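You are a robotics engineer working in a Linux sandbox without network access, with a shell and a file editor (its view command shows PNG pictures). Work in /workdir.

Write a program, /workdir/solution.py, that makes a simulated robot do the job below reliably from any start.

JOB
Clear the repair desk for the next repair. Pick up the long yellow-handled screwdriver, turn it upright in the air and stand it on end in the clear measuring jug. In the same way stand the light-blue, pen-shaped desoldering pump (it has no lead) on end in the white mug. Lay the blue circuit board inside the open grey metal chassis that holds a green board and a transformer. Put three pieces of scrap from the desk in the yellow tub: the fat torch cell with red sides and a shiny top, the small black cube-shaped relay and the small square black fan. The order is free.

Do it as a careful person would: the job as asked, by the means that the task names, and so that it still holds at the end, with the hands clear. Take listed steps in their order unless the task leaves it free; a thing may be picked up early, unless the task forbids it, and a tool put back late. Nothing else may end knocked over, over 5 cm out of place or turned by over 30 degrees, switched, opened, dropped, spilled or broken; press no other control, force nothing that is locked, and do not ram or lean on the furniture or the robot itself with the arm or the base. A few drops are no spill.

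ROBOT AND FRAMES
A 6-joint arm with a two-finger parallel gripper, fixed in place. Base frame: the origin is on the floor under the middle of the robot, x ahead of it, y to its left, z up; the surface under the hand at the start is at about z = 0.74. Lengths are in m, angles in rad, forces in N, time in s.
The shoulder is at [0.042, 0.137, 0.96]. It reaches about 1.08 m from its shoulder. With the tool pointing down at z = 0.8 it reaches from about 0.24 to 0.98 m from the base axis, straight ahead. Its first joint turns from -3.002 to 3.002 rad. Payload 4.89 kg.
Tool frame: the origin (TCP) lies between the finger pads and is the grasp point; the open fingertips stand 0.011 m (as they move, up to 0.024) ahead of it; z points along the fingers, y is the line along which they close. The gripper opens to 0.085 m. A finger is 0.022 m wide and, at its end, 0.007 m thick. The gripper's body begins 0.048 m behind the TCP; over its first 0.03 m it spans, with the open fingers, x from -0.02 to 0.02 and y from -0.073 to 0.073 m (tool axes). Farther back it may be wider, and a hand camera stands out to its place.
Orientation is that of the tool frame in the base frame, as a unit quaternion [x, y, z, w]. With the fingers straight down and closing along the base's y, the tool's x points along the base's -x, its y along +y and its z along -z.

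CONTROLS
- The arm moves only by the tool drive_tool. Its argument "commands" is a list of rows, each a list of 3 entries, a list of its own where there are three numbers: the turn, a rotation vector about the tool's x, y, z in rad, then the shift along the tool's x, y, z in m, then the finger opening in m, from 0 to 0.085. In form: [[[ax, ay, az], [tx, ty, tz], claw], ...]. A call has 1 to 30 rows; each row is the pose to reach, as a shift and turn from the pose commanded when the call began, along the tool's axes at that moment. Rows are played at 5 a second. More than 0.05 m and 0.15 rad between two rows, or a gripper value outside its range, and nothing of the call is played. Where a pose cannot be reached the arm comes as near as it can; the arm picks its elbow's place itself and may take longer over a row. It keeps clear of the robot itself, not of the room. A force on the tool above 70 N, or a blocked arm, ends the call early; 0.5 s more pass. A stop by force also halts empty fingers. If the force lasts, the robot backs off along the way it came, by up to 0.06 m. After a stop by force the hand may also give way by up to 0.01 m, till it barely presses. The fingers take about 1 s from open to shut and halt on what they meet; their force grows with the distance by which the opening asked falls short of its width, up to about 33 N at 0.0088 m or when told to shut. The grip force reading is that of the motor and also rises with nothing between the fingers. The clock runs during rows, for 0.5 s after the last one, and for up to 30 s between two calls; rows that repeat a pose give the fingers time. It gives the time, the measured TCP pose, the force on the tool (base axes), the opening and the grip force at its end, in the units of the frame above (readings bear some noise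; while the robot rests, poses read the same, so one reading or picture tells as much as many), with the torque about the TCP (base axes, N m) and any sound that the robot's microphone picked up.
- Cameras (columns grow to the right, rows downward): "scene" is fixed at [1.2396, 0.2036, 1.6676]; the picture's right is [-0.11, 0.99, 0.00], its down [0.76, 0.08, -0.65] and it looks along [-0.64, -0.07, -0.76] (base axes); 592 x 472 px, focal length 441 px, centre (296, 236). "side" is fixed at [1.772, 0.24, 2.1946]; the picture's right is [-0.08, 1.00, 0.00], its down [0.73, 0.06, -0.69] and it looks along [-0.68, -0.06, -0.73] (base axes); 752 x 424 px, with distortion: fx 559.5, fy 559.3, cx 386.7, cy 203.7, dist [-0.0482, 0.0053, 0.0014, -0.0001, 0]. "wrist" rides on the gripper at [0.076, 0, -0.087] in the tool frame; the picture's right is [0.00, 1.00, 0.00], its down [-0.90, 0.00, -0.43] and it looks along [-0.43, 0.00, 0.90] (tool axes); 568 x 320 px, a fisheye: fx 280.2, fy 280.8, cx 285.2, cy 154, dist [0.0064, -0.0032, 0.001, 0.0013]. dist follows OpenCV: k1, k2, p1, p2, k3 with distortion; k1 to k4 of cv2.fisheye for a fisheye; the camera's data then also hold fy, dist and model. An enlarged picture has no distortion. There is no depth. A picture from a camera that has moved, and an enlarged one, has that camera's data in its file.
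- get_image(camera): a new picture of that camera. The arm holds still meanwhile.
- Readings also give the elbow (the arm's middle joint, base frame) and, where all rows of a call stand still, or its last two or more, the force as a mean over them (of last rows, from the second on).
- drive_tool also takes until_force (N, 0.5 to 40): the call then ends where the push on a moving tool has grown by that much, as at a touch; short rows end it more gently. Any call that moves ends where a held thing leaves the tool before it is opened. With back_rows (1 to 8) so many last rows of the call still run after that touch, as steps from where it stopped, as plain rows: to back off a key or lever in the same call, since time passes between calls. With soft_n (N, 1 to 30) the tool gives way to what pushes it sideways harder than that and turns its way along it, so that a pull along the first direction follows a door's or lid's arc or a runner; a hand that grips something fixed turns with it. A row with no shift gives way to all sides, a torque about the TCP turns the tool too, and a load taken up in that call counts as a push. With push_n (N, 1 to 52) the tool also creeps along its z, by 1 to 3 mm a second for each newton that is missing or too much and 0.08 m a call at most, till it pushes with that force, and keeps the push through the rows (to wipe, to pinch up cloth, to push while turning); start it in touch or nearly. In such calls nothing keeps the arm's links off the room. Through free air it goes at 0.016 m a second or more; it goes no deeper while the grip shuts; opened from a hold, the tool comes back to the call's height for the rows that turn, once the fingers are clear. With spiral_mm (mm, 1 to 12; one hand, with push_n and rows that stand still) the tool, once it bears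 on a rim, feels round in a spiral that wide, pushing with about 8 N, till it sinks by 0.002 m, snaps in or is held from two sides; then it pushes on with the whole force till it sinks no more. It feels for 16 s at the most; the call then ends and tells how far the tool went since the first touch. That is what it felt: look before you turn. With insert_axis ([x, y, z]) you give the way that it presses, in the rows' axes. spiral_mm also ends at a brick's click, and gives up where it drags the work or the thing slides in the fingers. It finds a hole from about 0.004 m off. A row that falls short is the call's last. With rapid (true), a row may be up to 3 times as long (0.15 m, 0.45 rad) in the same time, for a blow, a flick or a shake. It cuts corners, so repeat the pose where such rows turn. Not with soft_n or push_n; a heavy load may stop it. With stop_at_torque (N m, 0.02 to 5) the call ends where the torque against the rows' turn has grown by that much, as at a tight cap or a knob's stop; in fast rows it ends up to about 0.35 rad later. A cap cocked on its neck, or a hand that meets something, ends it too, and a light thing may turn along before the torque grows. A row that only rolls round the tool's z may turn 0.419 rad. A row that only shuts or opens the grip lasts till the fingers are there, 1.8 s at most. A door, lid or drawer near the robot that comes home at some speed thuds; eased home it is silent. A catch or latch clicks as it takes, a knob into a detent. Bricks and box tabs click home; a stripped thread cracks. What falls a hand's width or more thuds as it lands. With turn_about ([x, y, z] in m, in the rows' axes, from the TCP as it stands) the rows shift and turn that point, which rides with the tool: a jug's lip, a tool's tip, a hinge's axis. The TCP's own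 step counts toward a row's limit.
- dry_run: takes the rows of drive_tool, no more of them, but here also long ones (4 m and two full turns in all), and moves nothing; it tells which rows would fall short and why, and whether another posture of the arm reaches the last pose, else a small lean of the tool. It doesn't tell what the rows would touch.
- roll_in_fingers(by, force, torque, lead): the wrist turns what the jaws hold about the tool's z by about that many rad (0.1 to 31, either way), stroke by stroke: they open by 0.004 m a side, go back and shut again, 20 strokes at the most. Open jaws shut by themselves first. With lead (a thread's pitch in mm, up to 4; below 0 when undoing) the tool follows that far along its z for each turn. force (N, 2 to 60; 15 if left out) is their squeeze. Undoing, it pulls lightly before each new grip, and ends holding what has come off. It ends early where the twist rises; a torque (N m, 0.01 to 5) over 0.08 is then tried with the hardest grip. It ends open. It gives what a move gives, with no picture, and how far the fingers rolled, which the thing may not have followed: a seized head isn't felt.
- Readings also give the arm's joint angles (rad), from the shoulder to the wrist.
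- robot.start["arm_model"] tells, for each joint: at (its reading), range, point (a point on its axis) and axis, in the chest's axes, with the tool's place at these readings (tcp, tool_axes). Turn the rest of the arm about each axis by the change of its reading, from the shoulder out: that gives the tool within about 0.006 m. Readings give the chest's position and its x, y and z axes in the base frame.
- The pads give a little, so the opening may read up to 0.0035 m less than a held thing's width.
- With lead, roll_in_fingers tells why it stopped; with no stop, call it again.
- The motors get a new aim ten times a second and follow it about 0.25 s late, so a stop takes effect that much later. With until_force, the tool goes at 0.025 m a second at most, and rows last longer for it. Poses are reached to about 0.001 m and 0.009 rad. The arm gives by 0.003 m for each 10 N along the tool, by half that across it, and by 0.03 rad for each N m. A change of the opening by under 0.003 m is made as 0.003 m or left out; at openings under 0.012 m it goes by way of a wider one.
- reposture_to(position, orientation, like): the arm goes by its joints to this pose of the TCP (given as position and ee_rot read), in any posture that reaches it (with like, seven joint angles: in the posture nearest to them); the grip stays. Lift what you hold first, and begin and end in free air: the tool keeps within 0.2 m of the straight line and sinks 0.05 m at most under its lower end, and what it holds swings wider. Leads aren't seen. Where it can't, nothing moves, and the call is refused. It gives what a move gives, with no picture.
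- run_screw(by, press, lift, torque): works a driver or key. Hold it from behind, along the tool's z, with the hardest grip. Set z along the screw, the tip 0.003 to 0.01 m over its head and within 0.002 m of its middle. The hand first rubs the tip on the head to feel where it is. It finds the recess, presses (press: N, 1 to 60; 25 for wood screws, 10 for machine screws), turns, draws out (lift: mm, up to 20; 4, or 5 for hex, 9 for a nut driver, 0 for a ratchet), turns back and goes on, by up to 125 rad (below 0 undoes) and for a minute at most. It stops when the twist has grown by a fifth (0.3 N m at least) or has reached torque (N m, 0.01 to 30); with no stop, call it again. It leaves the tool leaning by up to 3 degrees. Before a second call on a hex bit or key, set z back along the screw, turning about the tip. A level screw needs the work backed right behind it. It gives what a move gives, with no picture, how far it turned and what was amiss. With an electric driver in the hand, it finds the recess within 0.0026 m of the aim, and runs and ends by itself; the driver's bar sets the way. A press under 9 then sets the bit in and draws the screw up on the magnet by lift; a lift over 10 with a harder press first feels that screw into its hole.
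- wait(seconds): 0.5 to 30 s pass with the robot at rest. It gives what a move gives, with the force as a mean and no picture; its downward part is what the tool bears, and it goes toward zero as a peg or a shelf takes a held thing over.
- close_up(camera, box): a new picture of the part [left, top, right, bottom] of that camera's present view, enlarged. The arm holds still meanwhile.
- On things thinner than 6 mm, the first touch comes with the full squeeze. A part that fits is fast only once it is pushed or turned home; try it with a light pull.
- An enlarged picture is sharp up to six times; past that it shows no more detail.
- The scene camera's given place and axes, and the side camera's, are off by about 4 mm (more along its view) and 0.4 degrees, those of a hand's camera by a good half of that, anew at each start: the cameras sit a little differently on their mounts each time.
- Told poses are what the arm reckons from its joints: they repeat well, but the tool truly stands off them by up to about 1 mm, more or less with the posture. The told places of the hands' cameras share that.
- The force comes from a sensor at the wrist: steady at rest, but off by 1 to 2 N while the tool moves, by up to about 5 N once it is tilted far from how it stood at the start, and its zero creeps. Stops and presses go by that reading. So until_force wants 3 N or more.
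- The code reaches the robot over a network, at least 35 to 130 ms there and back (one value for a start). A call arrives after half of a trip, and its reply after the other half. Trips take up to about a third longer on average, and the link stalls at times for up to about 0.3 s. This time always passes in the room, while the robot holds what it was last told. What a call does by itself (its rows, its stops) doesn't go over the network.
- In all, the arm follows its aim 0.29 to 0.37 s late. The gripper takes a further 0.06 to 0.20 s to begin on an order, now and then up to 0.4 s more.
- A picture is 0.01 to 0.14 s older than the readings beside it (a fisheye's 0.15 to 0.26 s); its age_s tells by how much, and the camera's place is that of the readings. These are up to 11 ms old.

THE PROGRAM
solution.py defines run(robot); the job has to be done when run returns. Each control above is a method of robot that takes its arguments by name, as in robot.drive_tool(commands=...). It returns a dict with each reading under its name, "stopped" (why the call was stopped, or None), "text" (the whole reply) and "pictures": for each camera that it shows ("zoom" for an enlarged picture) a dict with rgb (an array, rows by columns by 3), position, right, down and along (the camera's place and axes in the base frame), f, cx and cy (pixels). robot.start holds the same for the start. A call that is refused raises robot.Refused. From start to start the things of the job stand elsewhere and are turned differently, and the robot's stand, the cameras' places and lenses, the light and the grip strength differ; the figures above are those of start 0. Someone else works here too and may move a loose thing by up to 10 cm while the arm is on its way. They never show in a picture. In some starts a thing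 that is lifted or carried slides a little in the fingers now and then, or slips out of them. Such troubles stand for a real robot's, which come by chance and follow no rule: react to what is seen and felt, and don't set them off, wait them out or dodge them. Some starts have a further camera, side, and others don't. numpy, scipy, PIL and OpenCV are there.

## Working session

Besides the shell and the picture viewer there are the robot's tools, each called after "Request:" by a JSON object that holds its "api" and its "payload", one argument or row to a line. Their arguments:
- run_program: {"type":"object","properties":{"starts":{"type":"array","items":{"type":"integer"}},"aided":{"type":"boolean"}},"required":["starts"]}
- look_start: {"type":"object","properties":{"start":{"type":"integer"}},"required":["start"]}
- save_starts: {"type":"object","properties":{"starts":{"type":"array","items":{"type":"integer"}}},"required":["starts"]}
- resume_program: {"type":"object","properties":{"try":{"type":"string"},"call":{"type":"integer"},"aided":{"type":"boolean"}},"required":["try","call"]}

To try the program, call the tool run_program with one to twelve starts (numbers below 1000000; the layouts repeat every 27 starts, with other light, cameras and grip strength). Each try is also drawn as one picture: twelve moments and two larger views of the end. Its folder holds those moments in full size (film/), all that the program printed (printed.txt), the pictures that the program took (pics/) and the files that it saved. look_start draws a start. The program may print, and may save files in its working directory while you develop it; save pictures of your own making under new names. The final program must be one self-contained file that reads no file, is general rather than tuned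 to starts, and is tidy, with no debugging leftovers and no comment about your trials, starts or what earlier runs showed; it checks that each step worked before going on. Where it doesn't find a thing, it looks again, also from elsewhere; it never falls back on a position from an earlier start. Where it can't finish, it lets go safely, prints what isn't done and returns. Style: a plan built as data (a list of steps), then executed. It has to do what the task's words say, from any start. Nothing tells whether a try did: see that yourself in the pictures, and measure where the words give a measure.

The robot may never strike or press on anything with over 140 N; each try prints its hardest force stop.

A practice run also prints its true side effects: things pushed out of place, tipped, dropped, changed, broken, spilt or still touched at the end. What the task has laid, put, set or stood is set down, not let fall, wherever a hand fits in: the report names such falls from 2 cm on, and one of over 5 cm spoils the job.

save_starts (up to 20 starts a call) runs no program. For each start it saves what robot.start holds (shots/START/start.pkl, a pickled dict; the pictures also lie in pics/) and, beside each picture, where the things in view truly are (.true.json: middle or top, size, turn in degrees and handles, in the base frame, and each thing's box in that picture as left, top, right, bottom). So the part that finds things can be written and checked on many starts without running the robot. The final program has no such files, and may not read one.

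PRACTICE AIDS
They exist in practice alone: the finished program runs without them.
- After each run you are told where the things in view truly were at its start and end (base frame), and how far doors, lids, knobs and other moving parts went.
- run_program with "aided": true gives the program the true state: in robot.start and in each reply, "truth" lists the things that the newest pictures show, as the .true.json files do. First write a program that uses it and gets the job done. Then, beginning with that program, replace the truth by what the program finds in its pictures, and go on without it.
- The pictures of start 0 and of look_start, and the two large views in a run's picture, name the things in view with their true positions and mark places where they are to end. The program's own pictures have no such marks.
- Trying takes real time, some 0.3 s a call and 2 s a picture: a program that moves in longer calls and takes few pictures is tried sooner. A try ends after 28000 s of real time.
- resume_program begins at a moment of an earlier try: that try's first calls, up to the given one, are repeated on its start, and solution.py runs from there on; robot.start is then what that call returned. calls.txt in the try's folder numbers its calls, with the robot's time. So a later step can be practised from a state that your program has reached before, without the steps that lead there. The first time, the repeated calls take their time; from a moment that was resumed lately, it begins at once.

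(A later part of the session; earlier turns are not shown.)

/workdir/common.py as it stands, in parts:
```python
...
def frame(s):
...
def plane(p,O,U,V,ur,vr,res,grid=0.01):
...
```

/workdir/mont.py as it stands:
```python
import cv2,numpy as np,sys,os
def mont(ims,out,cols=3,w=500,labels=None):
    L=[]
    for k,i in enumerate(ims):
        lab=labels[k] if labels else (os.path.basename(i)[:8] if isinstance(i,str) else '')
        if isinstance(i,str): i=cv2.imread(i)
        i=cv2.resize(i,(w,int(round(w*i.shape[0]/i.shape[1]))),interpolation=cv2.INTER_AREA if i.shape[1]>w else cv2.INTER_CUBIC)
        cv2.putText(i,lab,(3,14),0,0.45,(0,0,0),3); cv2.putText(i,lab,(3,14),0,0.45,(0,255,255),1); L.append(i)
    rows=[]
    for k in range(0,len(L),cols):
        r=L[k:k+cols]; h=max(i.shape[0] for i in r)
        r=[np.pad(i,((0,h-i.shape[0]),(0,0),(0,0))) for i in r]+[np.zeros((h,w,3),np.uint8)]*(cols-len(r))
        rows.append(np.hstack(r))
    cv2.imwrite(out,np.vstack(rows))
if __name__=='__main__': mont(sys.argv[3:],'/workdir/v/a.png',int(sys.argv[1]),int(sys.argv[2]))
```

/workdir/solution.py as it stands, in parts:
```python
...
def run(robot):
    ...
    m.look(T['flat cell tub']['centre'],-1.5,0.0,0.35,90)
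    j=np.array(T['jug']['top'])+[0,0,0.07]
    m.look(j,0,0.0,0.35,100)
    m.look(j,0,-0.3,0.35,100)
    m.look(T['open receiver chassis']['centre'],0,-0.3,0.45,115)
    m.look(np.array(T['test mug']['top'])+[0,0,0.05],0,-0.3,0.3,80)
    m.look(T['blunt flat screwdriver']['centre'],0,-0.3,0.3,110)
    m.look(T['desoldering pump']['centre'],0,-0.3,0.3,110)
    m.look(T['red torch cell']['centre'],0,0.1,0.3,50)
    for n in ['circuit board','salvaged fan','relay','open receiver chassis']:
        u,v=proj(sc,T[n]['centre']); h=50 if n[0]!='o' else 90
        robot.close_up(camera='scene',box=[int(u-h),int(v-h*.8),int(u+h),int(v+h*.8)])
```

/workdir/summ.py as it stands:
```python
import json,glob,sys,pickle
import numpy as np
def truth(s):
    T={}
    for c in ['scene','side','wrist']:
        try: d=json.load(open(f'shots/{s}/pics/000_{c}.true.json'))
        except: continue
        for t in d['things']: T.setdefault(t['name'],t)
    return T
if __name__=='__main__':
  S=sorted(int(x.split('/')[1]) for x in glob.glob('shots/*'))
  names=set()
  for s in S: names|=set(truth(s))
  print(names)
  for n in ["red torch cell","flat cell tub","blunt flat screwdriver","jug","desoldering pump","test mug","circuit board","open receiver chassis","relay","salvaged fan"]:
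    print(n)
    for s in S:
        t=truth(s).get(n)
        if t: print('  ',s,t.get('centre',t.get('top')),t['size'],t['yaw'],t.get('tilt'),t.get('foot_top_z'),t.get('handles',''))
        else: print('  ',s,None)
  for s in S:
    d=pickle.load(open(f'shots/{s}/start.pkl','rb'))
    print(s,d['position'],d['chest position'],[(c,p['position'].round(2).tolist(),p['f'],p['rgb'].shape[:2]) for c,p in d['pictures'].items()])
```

View /workdir/v/a.png

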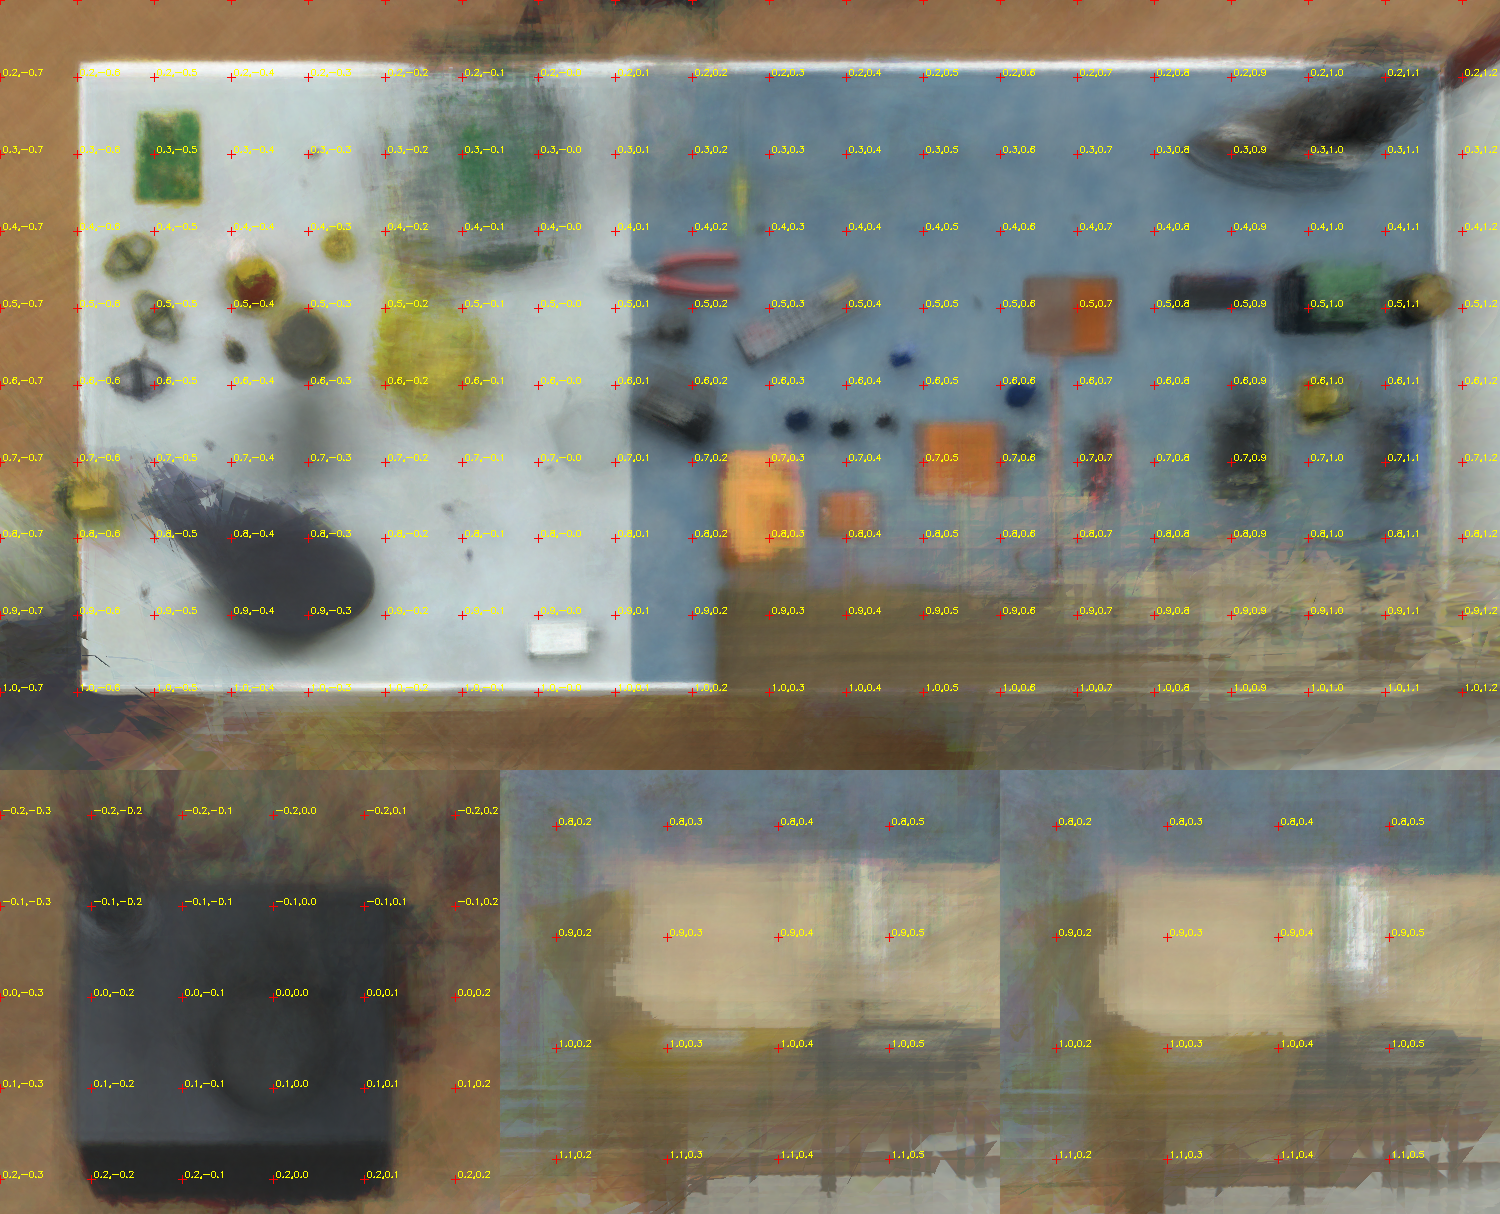

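```bash
cd /workdir
cat > src/a_head.py <<'E'
"""Clear the repair desk: find each thing in the pictures, carry it clear of the room and set it down in its place."""
from dataclasses import dataclass, field

import cv2
import numpy as np
from scipy import ndimage
from scipy.spatial.transform import Rotation

DESK = 0.74
UP = np.array([0.0, 0.0, 1.0])
OPEN = 0.085


class Setback(Exception):
    """A step did not go as it should; it may be tried again."""


# ---------------------------------------------------------------- poses (4 x 4 matrices, or stacks of them)

def pose(position=(0, 0, 0), axes=np.eye(3)):
    position, axes = np.asarray(position, float), np.asarray(axes, float)
    out = np.zeros(np.broadcast_shapes(position.shape[:-1], axes.shape[:-2]) + (4, 4))
    out[..., :3, :3], out[..., :3, 3], out[..., 3, 3] = axes, position, 1
    return out


def turn(axis, angle):
    """The pose that turns by angle about 'x', 'y' or 'z'."""
    vectors = np.multiply.outer(angle, np.eye(3)['xyz'.index(axis)])
    return pose(axes=Rotation.from_rotvec(vectors.reshape(-1, 3)).as_matrix().reshape(np.shape(angle) + (3, 3)))


def on_desk(x, y, yaw=0.0, height=0.0):
    return pose(np.stack(np.broadcast_arrays(x, y, DESK + height), -1)) @ turn('z', yaw)


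def inverse(frame):
    back = np.swapaxes(frame[..., :3, :3], -1, -2)
    return pose(-(back @ frame[..., :3, 3:])[..., 0], back)


def rotated(frame, vectors):
    return np.asarray(vectors, float) @ np.swapaxes(frame[..., :3, :3], -1, -2)


def placed(frame, points):
    origin = frame[..., :3, 3]
    return rotated(frame, points) + (origin if np.ndim(points) == 1 else origin[..., None, :])


def length(vectors):
    return np.sqrt(np.einsum('...i,...i', vectors, vectors))


def unit(vectors):
    vectors = np.asarray(vectors, float)
    return vectors / np.maximum(length(vectors), 1e-9)[..., None]


def turn_vector(frame):
    return Rotation.from_matrix(frame[..., :3, :3]).as_rotvec()


def straight(start, end, step=0.01, angle=0.05):
    """Poses on the straight way from start (left out) to end."""
    change = inverse(start) @ end
    vector = turn_vector(change)
    count = int(max(1, np.ceil(length(change[:3, 3]) / step), np.ceil(length(vector) / angle)))
    share = np.arange(1, count + 1)[:, None] / count
    return start @ pose(share * change[:3, 3], Rotation.from_rotvec(share * vector).as_matrix())


def combinations(*choices):
    """Every combination of the choices, one flat array for each."""
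    return [axis.ravel() for axis in np.meshgrid(*choices, indexing='ij')]


def round_angles(count):
    return np.arange(count) * 2 * np.pi / count


E
cat > src/b_arm.py <<'E'
# ---------------------------------------------------------------- the arm's geometry

SHOULDER = np.array([0.06, 0.0, 0.96])
UPPER_ARM, FOREARM, SIDE_STEP, WRIST_LINK, TOOL = 0.425, 0.392, 0.134, 0.1, 0.242
JOINT_LOW = np.array([-2.9, -1.5, 0.12, -1.08, -2.85, -3.0])
JOINT_HIGH = np.array([2.9, 1.85, 2.78, 4.7, 2.85, 3.0])
CAMERA = pose([0.076, 0, -0.087], np.array([[0, 1, 0], [-0.9026, 0, -0.4304], [-0.4304, 0, 0.9026]]).T)


def arm_plane(base_angle):
    c, s = np.cos(base_angle), np.sin(base_angle)
    return np.stack([c, s, 0 * c], -1), np.stack([-s, c, 0 * c], -1)


def skeleton(joints):
    """The tool's pose, the elbow, the wrist, the wrist link's direction and the side of the arm's plane."""
    ahead, side = arm_plane(joints[..., 0])
    lift, bend, pitch, swing, roll = (joints[..., k, None] for k in range(1, 6))
    elbow = SHOULDER + UPPER_ARM * (np.sin(lift) * ahead + np.cos(lift) * UP)
    wrist = elbow + FOREARM * (np.sin(lift + bend) * ahead + np.cos(lift + bend) * UP)
    link = np.cos(lift + bend - pitch) * ahead - np.sin(lift + bend - pitch) * UP
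    z = np.sin(swing) * np.cross(side, link) + np.cos(swing) * side
    x = -np.cos(roll) * link - np.sin(roll) * np.cross(z, link)
    tool = pose(wrist + SIDE_STEP * side + WRIST_LINK * link + TOOL * z, np.stack([x, np.cross(z, x), z], -1))
    return tool, elbow, wrist, link, side


def tool_pose(joints):
    return skeleton(joints)[0]


def joints_for(tool, flip=1):
    """Joint angles that give the tool's pose, with the wrist link outward (flip 1) or inward; NaN where none do."""
    x, z = tool[..., :3, 0], tool[..., :3, 2]
    centre = tool[..., :3, 3] - TOOL * z - SHOULDER
    with np.errstate(invalid='ignore', divide='ignore'):
        base = np.arctan2(centre[..., 1], centre[..., 0]) - np.arcsin(SIDE_STEP / length(centre[..., :2]))
        ahead, side = arm_plane(base)
        swing = flip * np.arccos((z * side).sum(-1))
        link = np.cross(z, side) / np.sin(swing)[..., None]
        roll = np.arctan2(-(x * np.cross(z, link)).sum(-1), -(x * link).sum(-1))
        wrist = centre - WRIST_LINK * link
        out, high = (wrist * ahead).sum(-1), wrist[..., 2]
        bend = np.arccos((out ** 2 + high ** 2 - UPPER_ARM ** 2 - FOREARM ** 2) / (2 * UPPER_ARM * FOREARM))
        lift = np.arctan2(out, high) - np.arctan2(FOREARM * np.sin(bend), UPPER_ARM + FOREARM * np.cos(bend))
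        pitch = (lift + bend - np.arctan2(-link[..., 2], (link * ahead).sum(-1)) + 1.3) % (2 * np.pi) - 1.3
        joints = np.stack([base, lift, bend, pitch, swing, roll], -1)
        allowed = np.all((joints > JOINT_LOW) & (joints < JOINT_HIGH), -1) & (np.abs(swing) > 0.3)
    return np.where(allowed[..., None], joints, np.nan)


def finger_swing(width):
    return np.arcsin((width / 2 - 0.0055) / 0.0575)


def fingertip(width):
    """How far the fingertips stand ahead of the TCP at this opening."""
    return 0.0575 * np.cos(finger_swing(width)) - 0.033


def beads(start, end, radius, count):
    """A row of spheres (x, y, z, radius); the last axis but one runs along the row."""
    centres = np.moveaxis(np.linspace(start, end, count), 0, -2)
    return np.concatenate([centres, np.full(centres.shape[:-1] + (1,), radius)], -1)


def hand_spheres(width):
    """The gripper with its finger links and its camera, in the tool's frame."""
    swing, tip, pad = finger_swing(width), fingertip(width), width / 2
    knuckle = (0.0306 + 0.0317 * np.cos(0.58 - swing), -0.0835 + 0.0317 * np.sin(0.58 - swing))
    parts = []
    for x in (-1, 0, 1):
        parts += [beads((0.0075 * x, pad + 0.0035, tip - 0.0035), (0.0075 * x, pad + 0.0035, tip - 0.032), 0.004, 5),
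                  beads((0.008 * x, pad + 0.0257, tip - 0.051), (0.008 * x, *knuckle), 0.0065, 7)]
    for x in (-1, 1):
        parts += [beads((0.012 * x, pad + 0.009, tip - 0.045), (0.012 * x, 0.0132, -0.07), 0.008, 4),
                  beads((0.016 * x, 0.016, -0.078), (0.016 * x, 0.016, -0.095), 0.021, 2)]
    parts += [beads((0, pad + 0.007, tip - 0.013), (0, pad + 0.007, tip - 0.035), 0.007, 3),
              beads((0.082, 0.007, -0.098), (0.088, 0.007, -0.11), 0.019, 2)]
    half = np.concatenate(parts)
    return np.concatenate([half, half * (1, -1, 1, 1), beads((0, 0, -0.115), (0, 0, -0.265), 0.043, 7),
                           beads((0.05, 0, -0.125), (0.065, 0, -0.118), 0.011, 2)])


def link_spheres(joints):
    """Spheres round the upper arm (the first 12), the forearm (the next 12) and the wrist."""
    _, elbow, wrist, link, side = skeleton(joints)
    bend = wrist + SIDE_STEP * side
    return np.concatenate([beads(SHOULDER + 0.138 * side, elbow + 0.138 * side, 0.06, 10),
                           beads(elbow + 0.07 * side, elbow + 0.01 * side, 0.06, 2),
                           beads(elbow + 0.007 * side, wrist + 0.007 * side, 0.046, 12),
                           beads(wrist - 0.015 * side, bend, 0.043, 6),
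                           beads(bend - 0.022 * link, bend + 0.075 * link, 0.043, 4)], -2)


E
cat > feas.py <<'E'
exec(open('src/a_head.py').read()+open('src/b_arm.py').read())
from common import frame,truth
def box(fr,half):
    inv=inverse(fr); half=np.array(half)
    def f(P):
        q=np.abs(placed(inv,P))-half; return length(np.maximum(q,0))+np.minimum(q.max(-1),0)
    return f
def cyl(fr,r0,r1,z0,z1,stretch=0):
    inv=inverse(fr)
    def f(P):
        q=placed(inv,P); z=q[...,2]; r=np.interp(z,[z0,z1],[r0,r1]); a=np.hypot(q[...,0],np.maximum(np.abs(q[...,1])-stretch,0))-r; b=np.maximum(z0-z,z-z1)
        return np.hypot(np.maximum(a,0),np.maximum(b,0))+np.minimum(np.maximum(a,b),0)
    return f
def world(s):
    f=frame(s) or (np.eye(3),np.array([0,0.1,0])); D=pose(f[1],f[0]); T=truth(s); T={**truth(s+27),**T}
    P=lambda n:on_desk(*T[n].get('centre',T[n].get('top'))[:2],np.radians(T[n]['yaw']))
    O={'lamp':cyl(D@on_desk(.648,-.285),.07,.035,.245,.42),'cleaner':cyl(D@on_desk(.865,-.325),.073,.045,0,.335,0.035),'cab':box(D@on_desk(.925,.73),(.075,.5,.28)),
    'tester':box(D@on_desk(.645,.175,np.radians(-115)),(.05,.025,.075)),'orange':box(D@on_desk(.765,.285),(.075,.045,.04)),'spk':cyl(D@on_desk(.555,-.297),.042,.042,0,.034),'spool':cyl(D@on_desk(.473,-.367),.04,.04,0,.06),'tuner':box(D@on_desk(.93,.03),(.023,.038,.014)),
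    'tub':box(P('flat cell tub'),(.065,.05,.08)),'cha':box(P('open receiver chassis'),(.13,.1,.064))}
    J=P('jug') if 'jug' in T else D@on_desk(.671,.068,-np.pi/2)
    O['jug']=cyl(J,.052,.062,0,.145); O['jh']=box(J@pose((.08,0,.08)),(.022,.008,.05))
    return O,P,T
if __name__=='__main__':
 for s in range(27):
    O,P,T=world(s); out=f'{s:2d} '
    for n,w,op,yaws,dy,rolls in [('circuit board',.069,.085,[0,np.pi],[0],[0]),('circuit board',.082,.085,[np.pi/2,-np.pi/2],[0],[0]),('salvaged fan',.06,.08,round_angles(4),[-.2,0,.2],[-.12,0,.12]),('relay',.022,.045,[0,np.pi],[-.3,0,.3],[-.35,-.17,0,.17,.35])]:
        Y,DY,TH,RO=combinations(yaws,dy,np.radians(np.arange(-65,66,5)),rolls)
        G=P(n)@pose((0,0,.008))@turn('z',Y+DY)@turn('y',np.pi+TH)@turn('x',RO)@pose((0,0,-fingertip(w)))
        out+='| '
        for flip in (1,-1):
            q=joints_for(G,flip); ok=np.where(~np.isnan(q[:,0]))[0]
            if not len(ok): out+='       --         '; continue
            H=hand_spheres(op); L=link_spheres(q[ok])
            C=np.concatenate([placed(G[ok],H[:,:3]),L[...,:3]],1); r=np.r_[H[:,3],L[0,:,3]]
            d=np.array([(f(C)-r).min(1) for f in O.values()]+[(C[...,2]-r-DESK)[:,r>0.015].min(1)]); c=d.min(0)
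            b=np.argmax(np.minimum(c,0.025)-0.004*np.abs(TH[ok])-0.02*np.abs(RO[ok])-0.01*np.abs(DY[ok]))
            out+=f'{c[b]*1000:4.0f} {(list(O)+["desk"])[d[:,b].argmin()][:4]:4s}{np.degrees(TH[ok][b]):4.0f}{np.degrees(RO[ok][b]):4.0f} '
    print(out)
E
python3 feas.py
```

```text
 0 |    8 clea   5   0  -61 lamp  65   0 |   28 clea  10   0        --         |   23 jug   20   0   30 desk  55   0 |   27 jh    -5   0   24 jh    30   0 
 1 |        --                --         |   17 lamp  40   0  -13 tub   60   0 |   26 jug   -5   0  -33 jug  -55   7 |   19 clea  20 -20  -24 tub   65 -20 
 2 |   22 spk   30   0  -24 jh    60   0 |   18 lamp  35   0    5 spk   45   0 |   35 lamp -10   0   -9 lamp  50   7 |   30 jug   -5   0  -18 jug   35 -20 
 3 |   26 lamp  15   0        --         |    4 tub   40   0  -42 lamp  25   0 |   34 jug    0   0   16 jug   25   7 |   16 tub   50   0   24 tub   55  10 
 4 |   39 jug    0   0  -40 jug   30   0 |   14 jug  -20   0        --         |   34 tune  10   0  -28 jug   65   0 |   -4 cab   30   0   -4 cab   40   0 
 5 |   21 clea  30   0        --         |   19 tub   45   0        --         |   26 jug   20  -7  -11 lamp  60  -7 |   38 tub    0   0  -11 jh    35 -10 
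 6 |   15 jh    45   0        --         |   14 tub   40   0  -12 tub   55   0 |   12 clea  30  -7        --         |   25 tub   45 -10  -14 tub  -35 -20 
 7 |   17 jug   50   0   11 clea  60   0 |  -15 tub  -20   0  -29 lamp  50   0 |   30 lamp  25   0   39 jug   35   0 |   27 lamp -20  10   19 jh    15  10 
 8 |   35 tune   0   0    1 jug   65   0 |   36 jh     0   0  -13 jh    60   0 |   21 jug  -25   0        --         |   30 cab  -10   0   -5 jug   40 -20 
 9 |   31 cab    0   0        --         |   26 cab    0   0  -64 jug  -65   0 |   30 lamp -15   0  -24 tub   55   0 |   22 jug   50   0  -35 tub   30  20 
10 |   -4 clea  40   0        --         |   12 lamp  45   0        --         |   43 tune   5   0   -8 jug   45  -7 |   21 lamp  35 -20        --         
11 |   26 lamp -25   0        --         |   12 lamp  30   0  -31 tub  -60   0 |   26 tune   0   0   -5 jh    65   7 |   23 test  20  10    9 test  25   0 
12 |   16 lamp -25   0  -36 lamp  45   0 |   -5 tub   20   0        --         |   26 tune -15   0   -8 jug   55   0 |   22 tune  10  10   -2 jh   -50   0 
13 |   25 tub  -10   0    2 lamp  45   0 |   26 lamp  15   0        --         |   32 jug   25   0  -25 jug   65   7 |   26 cab   25   0   13 cab   30 -10 
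14 |  -15 tub  -25   0  -37 tub   60   0 |   39 lamp -30   0        --         |   26 clea  10   0   12 lamp  50  -7 |   29 jug   30   0   -5 jug   20 -20 
15 |   76 jug    0   0   -3 jug   35   0 |   43 tune   0   0        --         |   11 jug   25   7        --         |   40 jug    0   0   16 test  25 -10 
16 |   38 lamp  20   0        --         |   30 lamp  20   0   15 lamp  25   0 |   47 tune  15   0    0 jug   55   7 |   10 tub   15   0   13 spk   45 -20 
17 |   33 jug   20   0   -9 jug   25   0 |   26 jug    0   0        --         |   26 tune -20   0    8 tune  60   0 |   25 clea  25  10  -38 tub   60 -20 
18 |   13 lamp  40   0        --         |   31 jug   25   0        --         |   37 tune   0   0    8 jug   30  -7 |   30 tune   0   0   16 tune  50 -20 
19 |   15 lamp   0   0        --         |    0 tub    0   0  -29 tub  -50   0 |   16 jug   40   7        --         |   27 jug    0   0    9 jug   35   0 
20 |    8 tub   30   0  -10 tub   55   0 |    9 tub   30   0        --         |   39 jug    0   0  -36 jug  -45  -7 |   34 cab  -15   0  -23 jug   50 -20 
21 |    7 clea -35   0        --         |   15 cha   45   0    5 lamp  55   0 |   28 jug   20  -7  -58 jug   60   7 |   48 tune   0   0  -58 jug  -65  20 
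22 |   26 lamp  10   0    5 jug   35   0 |   39 lamp -15   0        --         |   31 lamp  25   0        --         |   38 tune   0   0   -5 jug   20 -20 
23 |   36 lamp  15   0   20 lamp  30   0 |   29 lamp -10   0        --         |   56 tune -20  -7   -9 lamp  65  -7 |   13 oran   0 -20    8 oran  25  10 
24 |   11 lamp  -5   0  -22 lamp  40   0 |   26 lamp  40   0        --         |   25 lamp -25   0   -5 lamp  65   7 |   57 tune   0   0    5 jug   30 -20 
25 |   38 tub    0   0   28 lamp  25   0 |   26 jh     0   0   18 cha   40   0 |   28 tub   15   0   -2 jh    50   7 |   44 cab    0   0        --         
26 |   18 spk   40   0   -5 spk   55   0 |   16 lamp  35   0        --         |   44 cab   10   0    4 test  55   7 |   28 lamp  15  20        --         
```

```bash
cd /workdir
cat > src/c_solid.py <<'E'
# ---------------------------------------------------------------- solids

@dataclass
class Part:
    """A box, cylinder or cone about its own z: half sizes at its foot and top, with rounded corners."""
    foot: tuple
    span: tuple
    colour: str = None
    top: tuple = None
    rounding: float = 0.0
    wall: float = 0.0
    frame: np.ndarray = field(default_factory=pose)
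    lid: str = None
    weight: float = 1.0

    def __post_init__(self):
        self.foot = np.broadcast_to(self.foot, 2).astype(float)
        self.top = self.foot if self.top is None else np.broadcast_to(self.top, 2).astype(float)

    def distance(self, points):
        """Distance from points, given in the frame of the thing that this is part of."""
        local = placed(inverse(self.frame), points)
        height, (low, high) = local[..., 2], self.span
        half = self.foot + np.clip((height - low) / (high - low), 0, 1)[..., None] * (self.top - self.foot)
        corner = self.rounding * half.min(-1)
        beyond = np.abs(local[..., :2]) - half + corner[..., None]
        across = corner_distance(beyond[..., 0], beyond[..., 1]) - corner
        along = np.maximum(low - height, height - high)
        if not self.wall:
            return corner_distance(across, along)
        return corner_distance(np.abs(across + self.wall / 2) - self.wall / 2, along)


def corner_distance(a, b):
    return np.hypot(np.maximum(a, 0), np.maximum(b, 0)) + np.minimum(np.maximum(a, b), 0)


E
cat > src/e_plan.py <<'E'
# ---------------------------------------------------------------- keeping clear

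FAR = 0.06
STAND = [Part((0.145, 0.175), (0.7, 0.8), frame=pose((0.015, -0.045, 0))),
         Part(0.07, (0.8, 1.03), rounding=1, frame=pose((0.06, 0, 0)))]
MAST = Part(0.035, (0.8, 2.5), rounding=1, frame=pose((-0.09, -0.17, 0)))


class Room:
    """What is known of the desk: where each thing stands, and the low clutter between them."""

    def __init__(self):
        self.where = {}
        self.clutter = None

    def distance(self, points, radii=0.0, without=()):
        """Distance from spheres to the nearest thing or clutter, up to FAR."""
        radii = np.broadcast_to(radii, points.shape[:-1]).ravel()
        flat = points.reshape(-1, 3)
        gaps = np.full(len(flat), FAR)
        for name, frame in self.where.items():
            if name in without:
                continue
            shape = SHAPES[name]
            local = placed(inverse(frame), flat)
            near = np.flatnonzero(np.all(np.abs(local - shape.middle) < shape.half + (radii + gaps)[:, None], 1))
            for part in shape.parts if len(near) else ():
                gaps[near] = np.minimum(gaps[near], part.distance(local[near]) - radii[near])
        if self.clutter is not None and 'clutter' not in without:
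            gaps = np.minimum(gaps, self.clutter.distance(flat) - radii)
        return gaps.reshape(points.shape[:-1])

    def clearance(self, joints, hand, without=(), on_purpose=False):
        """The least gap for each posture; on_purpose lets the fingers and their load come down to the desk."""
        joints = np.atleast_2d(joints)
        least = np.full(len(joints), -1.0)
        valid = ~np.isnan(joints[:, 0])
        if valid.any():
            body = body_spheres(joints[valid], hand)
            centres, radii = body[..., :3], body[..., 3]
            gaps = np.minimum(self.distance(centres, radii, without), MAST.distance(centres) - radii)
            over_desk = np.where(on_purpose & (radii < 0.015), FAR, centres[..., 2] - radii - DESK)
            least[valid] = np.minimum(np.minimum(gaps, over_desk).min(1), own_clearance(body, len(hand)))
        return least


def body_spheres(joints, hand):
    """The arm's spheres followed by those of the hand, in the base frame."""
    centres = placed(tool_pose(joints), hand[:, :3])
    radii = np.broadcast_to(hand[:, 3:], centres.shape[:-1] + (1,))
    return np.concatenate([link_spheres(joints), np.concatenate([centres, radii], -1)], -2)


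def own_clearance(body, hand_count):
    """The least gap from the hand and wrist to the robot's stand, upper arm and forearm."""
    def between(a, b):
        squares = (a[..., :3] ** 2).sum(-1)[:, :, None] + (b[..., :3] ** 2).sum(-1)[:, None]
        spans = np.sqrt(np.maximum(squares - 2 * a[..., :3] @ np.swapaxes(b[..., :3], 1, 2), 0))
        return (spans - a[:, :, None, 3] - b[:, None, :, 3]).min((1, 2))

    outer, hand = body[:, 24::2], body[:, -hand_count::2]
    gaps = [(part.distance(outer[..., :3]) - outer[..., 3]).min(1) - 0.015 for part in STAND]
    return np.min(gaps + [between(outer, body[:, :10]) - 0.015, between(hand, body[:, 12:24])], 0)


def joint_line(start, end, step=0.012):
    """Postures from start (left out) to end, about step apart at the hand."""
    return np.linspace(start, end, int(np.ceil(joint_span(start, end) / step)) + 2)[1:]


def joint_span(start, end):
    return length((end - start) * (0.8, 0.8, 0.55, 0.3, 0.3, 0.15))


def find_route(room, start, goal, hand, rng):
    """Postures from start to goal whose straight joint-space links keep well clear, or None."""
    ends = np.array([start, goal])
    at_ends = room.clearance(ends, hand)

    def free_part(a, b, margin):
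        line = joint_line(a, b)
        eased = np.minimum(0.8 * at_ends, at_ends - 0.002) + 0.06 * joint_span(ends, line[:, None])
        clear = room.clearance(line, hand) > np.minimum(margin, eased.min(1))
        return (line, True) if clear.all() else (line[:max(0, np.argmin(clear) - 1)], False)

    def wander(node):
        tool = tool_pose(node)
        shift = rng.normal(0, 0.06, 3) + rng.uniform(0, 0.2) * UP - rng.uniform(0, 0.2) * tool[:3, 2]
        twist = Rotation.from_rotvec(rng.normal(0, rng.choice([0.1, 0.3]), 3)).as_matrix()
        return joints_for(pose(shift) @ tool @ pose(axes=twist))

    def grow(margin, tries):
        trees = [[[start]], [[goal]]]
        for k in range(tries):
            tree, other = trees[k % 2], trees[1 - k % 2]
            branch = tree[rng.integers(len(tree))]
            target = wander(branch[-1]) if rng.random() < 0.75 else other[rng.integers(len(other))][-1]
            line = [] if np.isnan(target[0]) else free_part(branch[-1], target, margin)[0]
            if len(line) > 1:
                tree.append(branch + [line[-1]])
                nearest = min(other, key=lambda b: joint_span(b[-1], line[-1]) * rng.uniform(0.5, 1))
                if free_part(line[-1], nearest[-1], margin)[1]:
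                    return (tree[-1] + nearest[::-1])[::1 - 2 * (k % 2)]
        return None

    for margin, tries in ((0.035, 120), (0.02, 200), (0.008, 300)):
        route = [start, goal] if free_part(start, goal, margin)[1] else grow(margin, tries)
        if route:
            short = [0]
            while short[-1] < len(route) - 1:
                here = short[-1]
                short.append(next((k for k in range(len(route) - 1, here + 1, -1)
                                   if free_part(route[here], route[k], margin)[1]), here + 1))
            return [route[k] for k in short]
    return None


E
cat > src/f_hand.py <<'E'
# ---------------------------------------------------------------- driving the robot

class Hand:
    """The robot's controls, in terms of poses in the base frame."""

    def __init__(self, robot):
        self.robot, self.reading = robot, robot.start
        self.aim, self.order = self.measured, OPEN

    @property
    def measured(self):
        return pose(self.reading['position'], Rotation.from_quat(self.reading['ee_rot']).as_matrix())

    @property
    def joints(self):
        return np.delete(self.reading['joint angles'], 2)

    @property
    def width(self):
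        return self.reading['grip_width']

    def drive(self, poses, **options):
        """Play the poses as rows; returns why the robot stopped early, or None."""
        poses = np.asarray(poses)
        for batch in np.array_split(poses, -(-len(poses) // 30)):
            change = inverse(self.aim) @ batch
            rows = [[vector.tolist(), shift.tolist(), float(self.order)]
                    for vector, shift in zip(turn_vector(change), change[:, :3, 3])]
            self.reading = self.robot.drive_tool(commands=rows, **options)
            self.aim = batch[-1]
            if self.reading['stopped'] or length(self.aim[:3, 3] - self.measured[:3, 3]) > 0.012:
                self.aim = self.measured
                return self.reading['stopped'] or 'the arm fell short'
        return None

    def follow(self, route):
        """Go through the postures of a route, slowing down at each of them."""
        poses = []
        for start, end in zip(route, route[1:]):
            line = tool_pose(np.linspace(start, end, 200))
            change = inverse(line[:-1]) @ line[1:]
            rows = np.cumsum(np.maximum(length(change[:, :3, 3]) / 0.042, length(turn_vector(change)) / 0.13))
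            pace = np.clip(np.sqrt(0.5 * np.minimum(rows, rows[-1] - rows)), 0.2, 1)
            clock = np.cumsum(np.diff(rows, prepend=0) / pace)
            shares = np.interp(np.linspace(0, clock[-1], int(clock[-1]) + 2)[1:], clock, np.linspace(0, 1, 200)[1:])
            poses += list(tool_pose(start + shares[:, None] * (end - start)))
        return self.drive(poses + poses[-1:])

    def glide(self, target, step=0.015, **options):
        """Go straight to the target."""
        return self.drive(list(straight(self.aim, target, step, 0.08)) + [target], **options)

    def grip(self, width):
        self.order = float(np.clip(width, 0, OPEN))
        return self.drive([self.aim] * 2)

    def picture(self, camera, box):
        shot = self.robot.close_up(camera=camera, box=[int(v) for v in box])['pictures']['zoom']
        return shot


E
cat > src/x_probe.py <<'E'
import json
class Shape:
    def __init__(s,parts):
        s.parts=parts
        C=np.concatenate([placed(p.frame,[[a*max(p.foot[0],p.top[0]),b*max(p.foot[1],p.top[1]),z] for a in(-1,1) for b in(-1,1) for z in p.span]) for p in parts])
        s.middle=(C.min(0)+C.max(0))/2; s.half=np.ptp(C,axis=0)/2
SHAPES={'fixed':Shape([Part(.072,(.24,.43),top=.035,rounding=1,frame=pose((.648,-.285,0))),Part((.075,.112),(0,.335),top=(.045,.08),rounding=1,frame=pose((.865,-.325,0))),Part((.075,.5),(0,.3),frame=pose((.925,.73,0))),Part((.4,.9),(0,.08),frame=pose((.6,.3,0))),Part((.03,.16),(.2,.42),frame=pose((.7,-.45,0))@turn('z',.35))]),'jug':Shape([Part(.1,(0,.145),rounding=1)])}
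FR=FRAMES
def run(robot):
    hand=Hand(robot); room=Room(); rng=np.random.default_rng(0); T={}
    def note(r):
        for t in r.get('truth',[]):
            if t['name'] not in T or 'top' in t: T[t['name']]=t
    note(robot.start)
    c=T['salvaged fan']['centre']; key=min(FR,key=lambda f:np.hypot(f[0]-c[0],f[1]-c[1])+np.hypot(*(np.array(f[5:7])-T['red torch cell']['centre'][:2])))
    room.where['fixed']=on_desk(*key[2:5]); a=key[4]
    meta=[]
    def shoot(tag,cam,box):
        r=robot.close_up(camera=cam,box=[int(v) for v in box]); note(r); meta.append(dict(tag=tag,cam=cam,joints=hand.joints.tolist(),width=hand.width,truth=r['truth']))
    up=hand.aim.copy(); up[2,3]=1.25; hand.glide(up,0.04)
    H=hand_spheres(OPEN)
    def go(q):
        r=find_route(room,hand.joints,q,H,rng)
        if r is None: print('no route'); return False
        why=hand.follow(r)
        if why: print(why)
        return True
    k=0
    for rad,tilt,heads in [(0.33,0,[-45,10,65]),(0.66,0.2,[20,-10,-40])]:
        for h in heads:
            P=pose(SHOULDER)@turn('z',a+np.radians(h))@pose((rad,0,0.29))@turn('y',np.pi-tilt)
            go(joints_for(P)); shoot('survey','wrist',[135,0,435,240]); k+=1
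            if k==3:
                for b in [[0,60,320,316],[272,60,592,316],[0,216,320,472],[272,216,592,472]]: shoot('tile','scene',b)
    P=lambda n:np.array(T[n].get('centre',T[n].get('top')))
    room.where['jug']=on_desk(*P('jug')[:2])
    for n,size,dz,cnt in LIST:
      used=[]
      for rep in range(cnt):
        X=P(n)+[0,0,dz]; N=1500
        el=rng.uniform(0,1.1,N); dist=rng.uniform(0.2,0.4,N)+size
        C=pose(X)@turn('z',rng.uniform(-np.pi,np.pi,N))@turn('y',np.pi-el)@pose(np.outer(-dist,UP))@turn('z',rng.uniform(-np.pi,np.pi,N))@turn('x',-0.17)
        G=C@inverse(CAMERA); q=joints_for(G); ok=room.clearance(q,H)>0.036
        ray=X+(C[:,None,:3,3]-X)*np.linspace(0.1,1,20)[None,:,None]
        ok&=np.where(ray[...,2]>0.88,room.distance(ray,0,('jug',)),1).min(1)>0.03
        cost=0.4*joint_span(q,hand.joints)+2*np.abs(el-[0.1,0.9,0.9,0.6][rep])+sum(2*np.maximum(0,C[:,:3,2]@u-0.4) for u in used)
        cost[~ok]=np.inf; b=np.argmin(cost)
        if not ok[b] or not go(q[b]): continue
        used.append(C[b,:3,2]); h=min(105,max(28,280*size/dist[b]))
        shoot(n,'wrist',[285-h,106-h,285+h,106+h])
    json.dump(meta,open('meta.json','w'))
E
python3 - <<'E'
from common import *
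L=[]
for s in range(27):
    R,t=frame(s) or (np.eye(3),np.array([0,0.1,0])); T=truth(s)
    L.append([round(float(v),4) for v in T['salvaged fan']['centre'][:2]+[t[0],t[1],np.arctan2(R[1,0],R[0,0])]+T['red torch cell']['centre'][:2]])
open('src/x_frames.py','w').write('FRAMES='+repr(L)+'\n')
E
(cat src/a_head.py src/b_arm.py src/c_solid.py src/e_plan.py src/f_hand.py src/x_frames.py src/x_probe.py; echo "LIST=[('circuit board',.06,0,3),('salvaged fan',.05,0,2),('relay',.03,0,3),('flat cell tub',.1,0,3),('jug',.12,.07,3),('open receiver chassis',.18,0,3),('test mug',.09,.04,3),('blunt flat screwdriver',.115,0,2),('desoldering pump',.105,0,2),('red torch cell',.045,0,2)]") > solution.py
```

```text
(no output)
```

Request:
{"api": "run_program", "payload": {
  "starts": [25],
  "aided": true
}}

```text
start 25: the program ran to its end; ended at 184 s after 74 calls; force stops 0; side effects: none; picture: runs/005_start25/film.png
truly, at the start (base frame, m): red torch cell middle [0.188, 0.434, 0.771], turned 115.0 degrees; flat cell tub middle [0.892, 0.25, 0.78], turned 137.0 degrees; blunt flat screwdriver middle [0.254, 0.339, 0.75], turned -135.0 degrees; jug top [0.638, 0.452, 0.744], turned -45.0 degrees; desoldering pump middle [0.053, 0.536, 0.75], turned -137.0 degrees; circuit board middle [0.706, 0.257, 0.747], turned 157.0 degrees; open receiver chassis middle [0.513, 0.089, 0.772], turned -130.0 degrees; relay middle [0.715, 0.633, 0.752], turned 136.0 degrees; salvaged fan middle [0.824, 0.387, 0.75], turned -175.0 degrees; open-backed remote power button middle [0.406, 0.517, 0.764], slid to -0.0 (shut 0.0, open 0.003); yellow penlight cell middle [0.291, 0.552, 0.759], turned -107.0 degrees; open-backed remote middle [0.339, 0.538, 0.751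], turned -107.0 degrees; pliers middle [0.412, 0.376, 0.748], turned -45.0 degrees; stubby screwdriver middle [0.488, 0.417, 0.756], turned -35.0 degrees; test mug middle [0.389, 0.247, 0.787], turned -31.0 degrees; remote tester power switch middle [0.519, 0.464, 0.771], turned to -0.0 degrees (shut 0.0, open 44.0)
truly, at the end (base frame, m): red torch cell middle [0.188, 0.434, 0.771], turned 115.0 degrees; flat cell tub middle [0.892, 0.25, 0.78], turned 137.0 degrees; blunt flat screwdriver middle [0.254, 0.339, 0.75], turned -135.0 degrees; jug top [0.638, 0.452, 0.744], turned -45.0 degrees; desoldering pump middle [0.053, 0.536, 0.75], turned -137.0 degrees; test mug top [0.373, 0.256, 0.747], turned -31.0 degrees; circuit board middle [0.706, 0.257, 0.747], turned 157.0 degrees; open receiver chassis middle [0.513, 0.089, 0.772], turned -130.0 degrees; relay middle [0.715, 0.633, 0.752], turned 136.0 degrees; salvaged fan middle [0.824, 0.387, 0.75], turned -175.0 degrees; yellow penlight cell middle [0.291, 0.552, 0.759], turned -107.0 degrees; relay middle [0.283, 0.665, 0.752], turned -25.0 degrees; open-backed remote middle [0.339, 0.538, 0.751], turned -107.0 degrees; blue torch cell middle [0.212, 0.806, 0.771], turned -45.0 degrees; medium capacitor middle [0.357, 0.704, 0.76], turned -45.0 degrees; open-backed remote power button middle [0.406, 0.517, 0.764], slid to -0.0 (shut 0.0, open 0.003)
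truly, parts that move: open-backed remote power button slides from 0 (shut) to 3 (open) mm: -0 at the start, -0 to -0 on the way, -0 at the end; remote tester power switch turns from 0 (shut) to 44 (open) degrees: -0 at the start, -0 to -0 on the way, -0 at the end; capacitor tester test button slides from 0 (shut) to 3 (open) mm: -0 at the start, -0 to -0 on the way, -0 at the end; bench power supply power switch turns from 0 (shut) to 44 (open) degrees: -0 at the start, -0 to -0 on the way, -0 at the end; yellow clamp lamp top switch turns from 0 (shut) to 44 (open) degrees: -0 at the start, -0 to -0 on the way, -0 at the end; second salvaged fan rotor turns from 0 (shut) to 360 (open) degrees: -0 at the start, -0 to -0 on the way, -0 at the end; capacitor discharger discharge button slides from 0 (shut) to 3 (open) mm: -0 at the start, -0 to -0 on the way, -0 at the end; repair desk right drawer slides from 0 (shut) to 390 (open) mm: 0 at the start, 0 to 0 on the way, 0 at the end
the arm fell short
```

```bash
cd /workdir
ls runs/005_start25/pics/*zoom.png | wc -l; python3 mont.py 5 380 $(ls runs/005_start25/pics/*zoom.png | tail -n +11 | head -25)
```

```text
36
```

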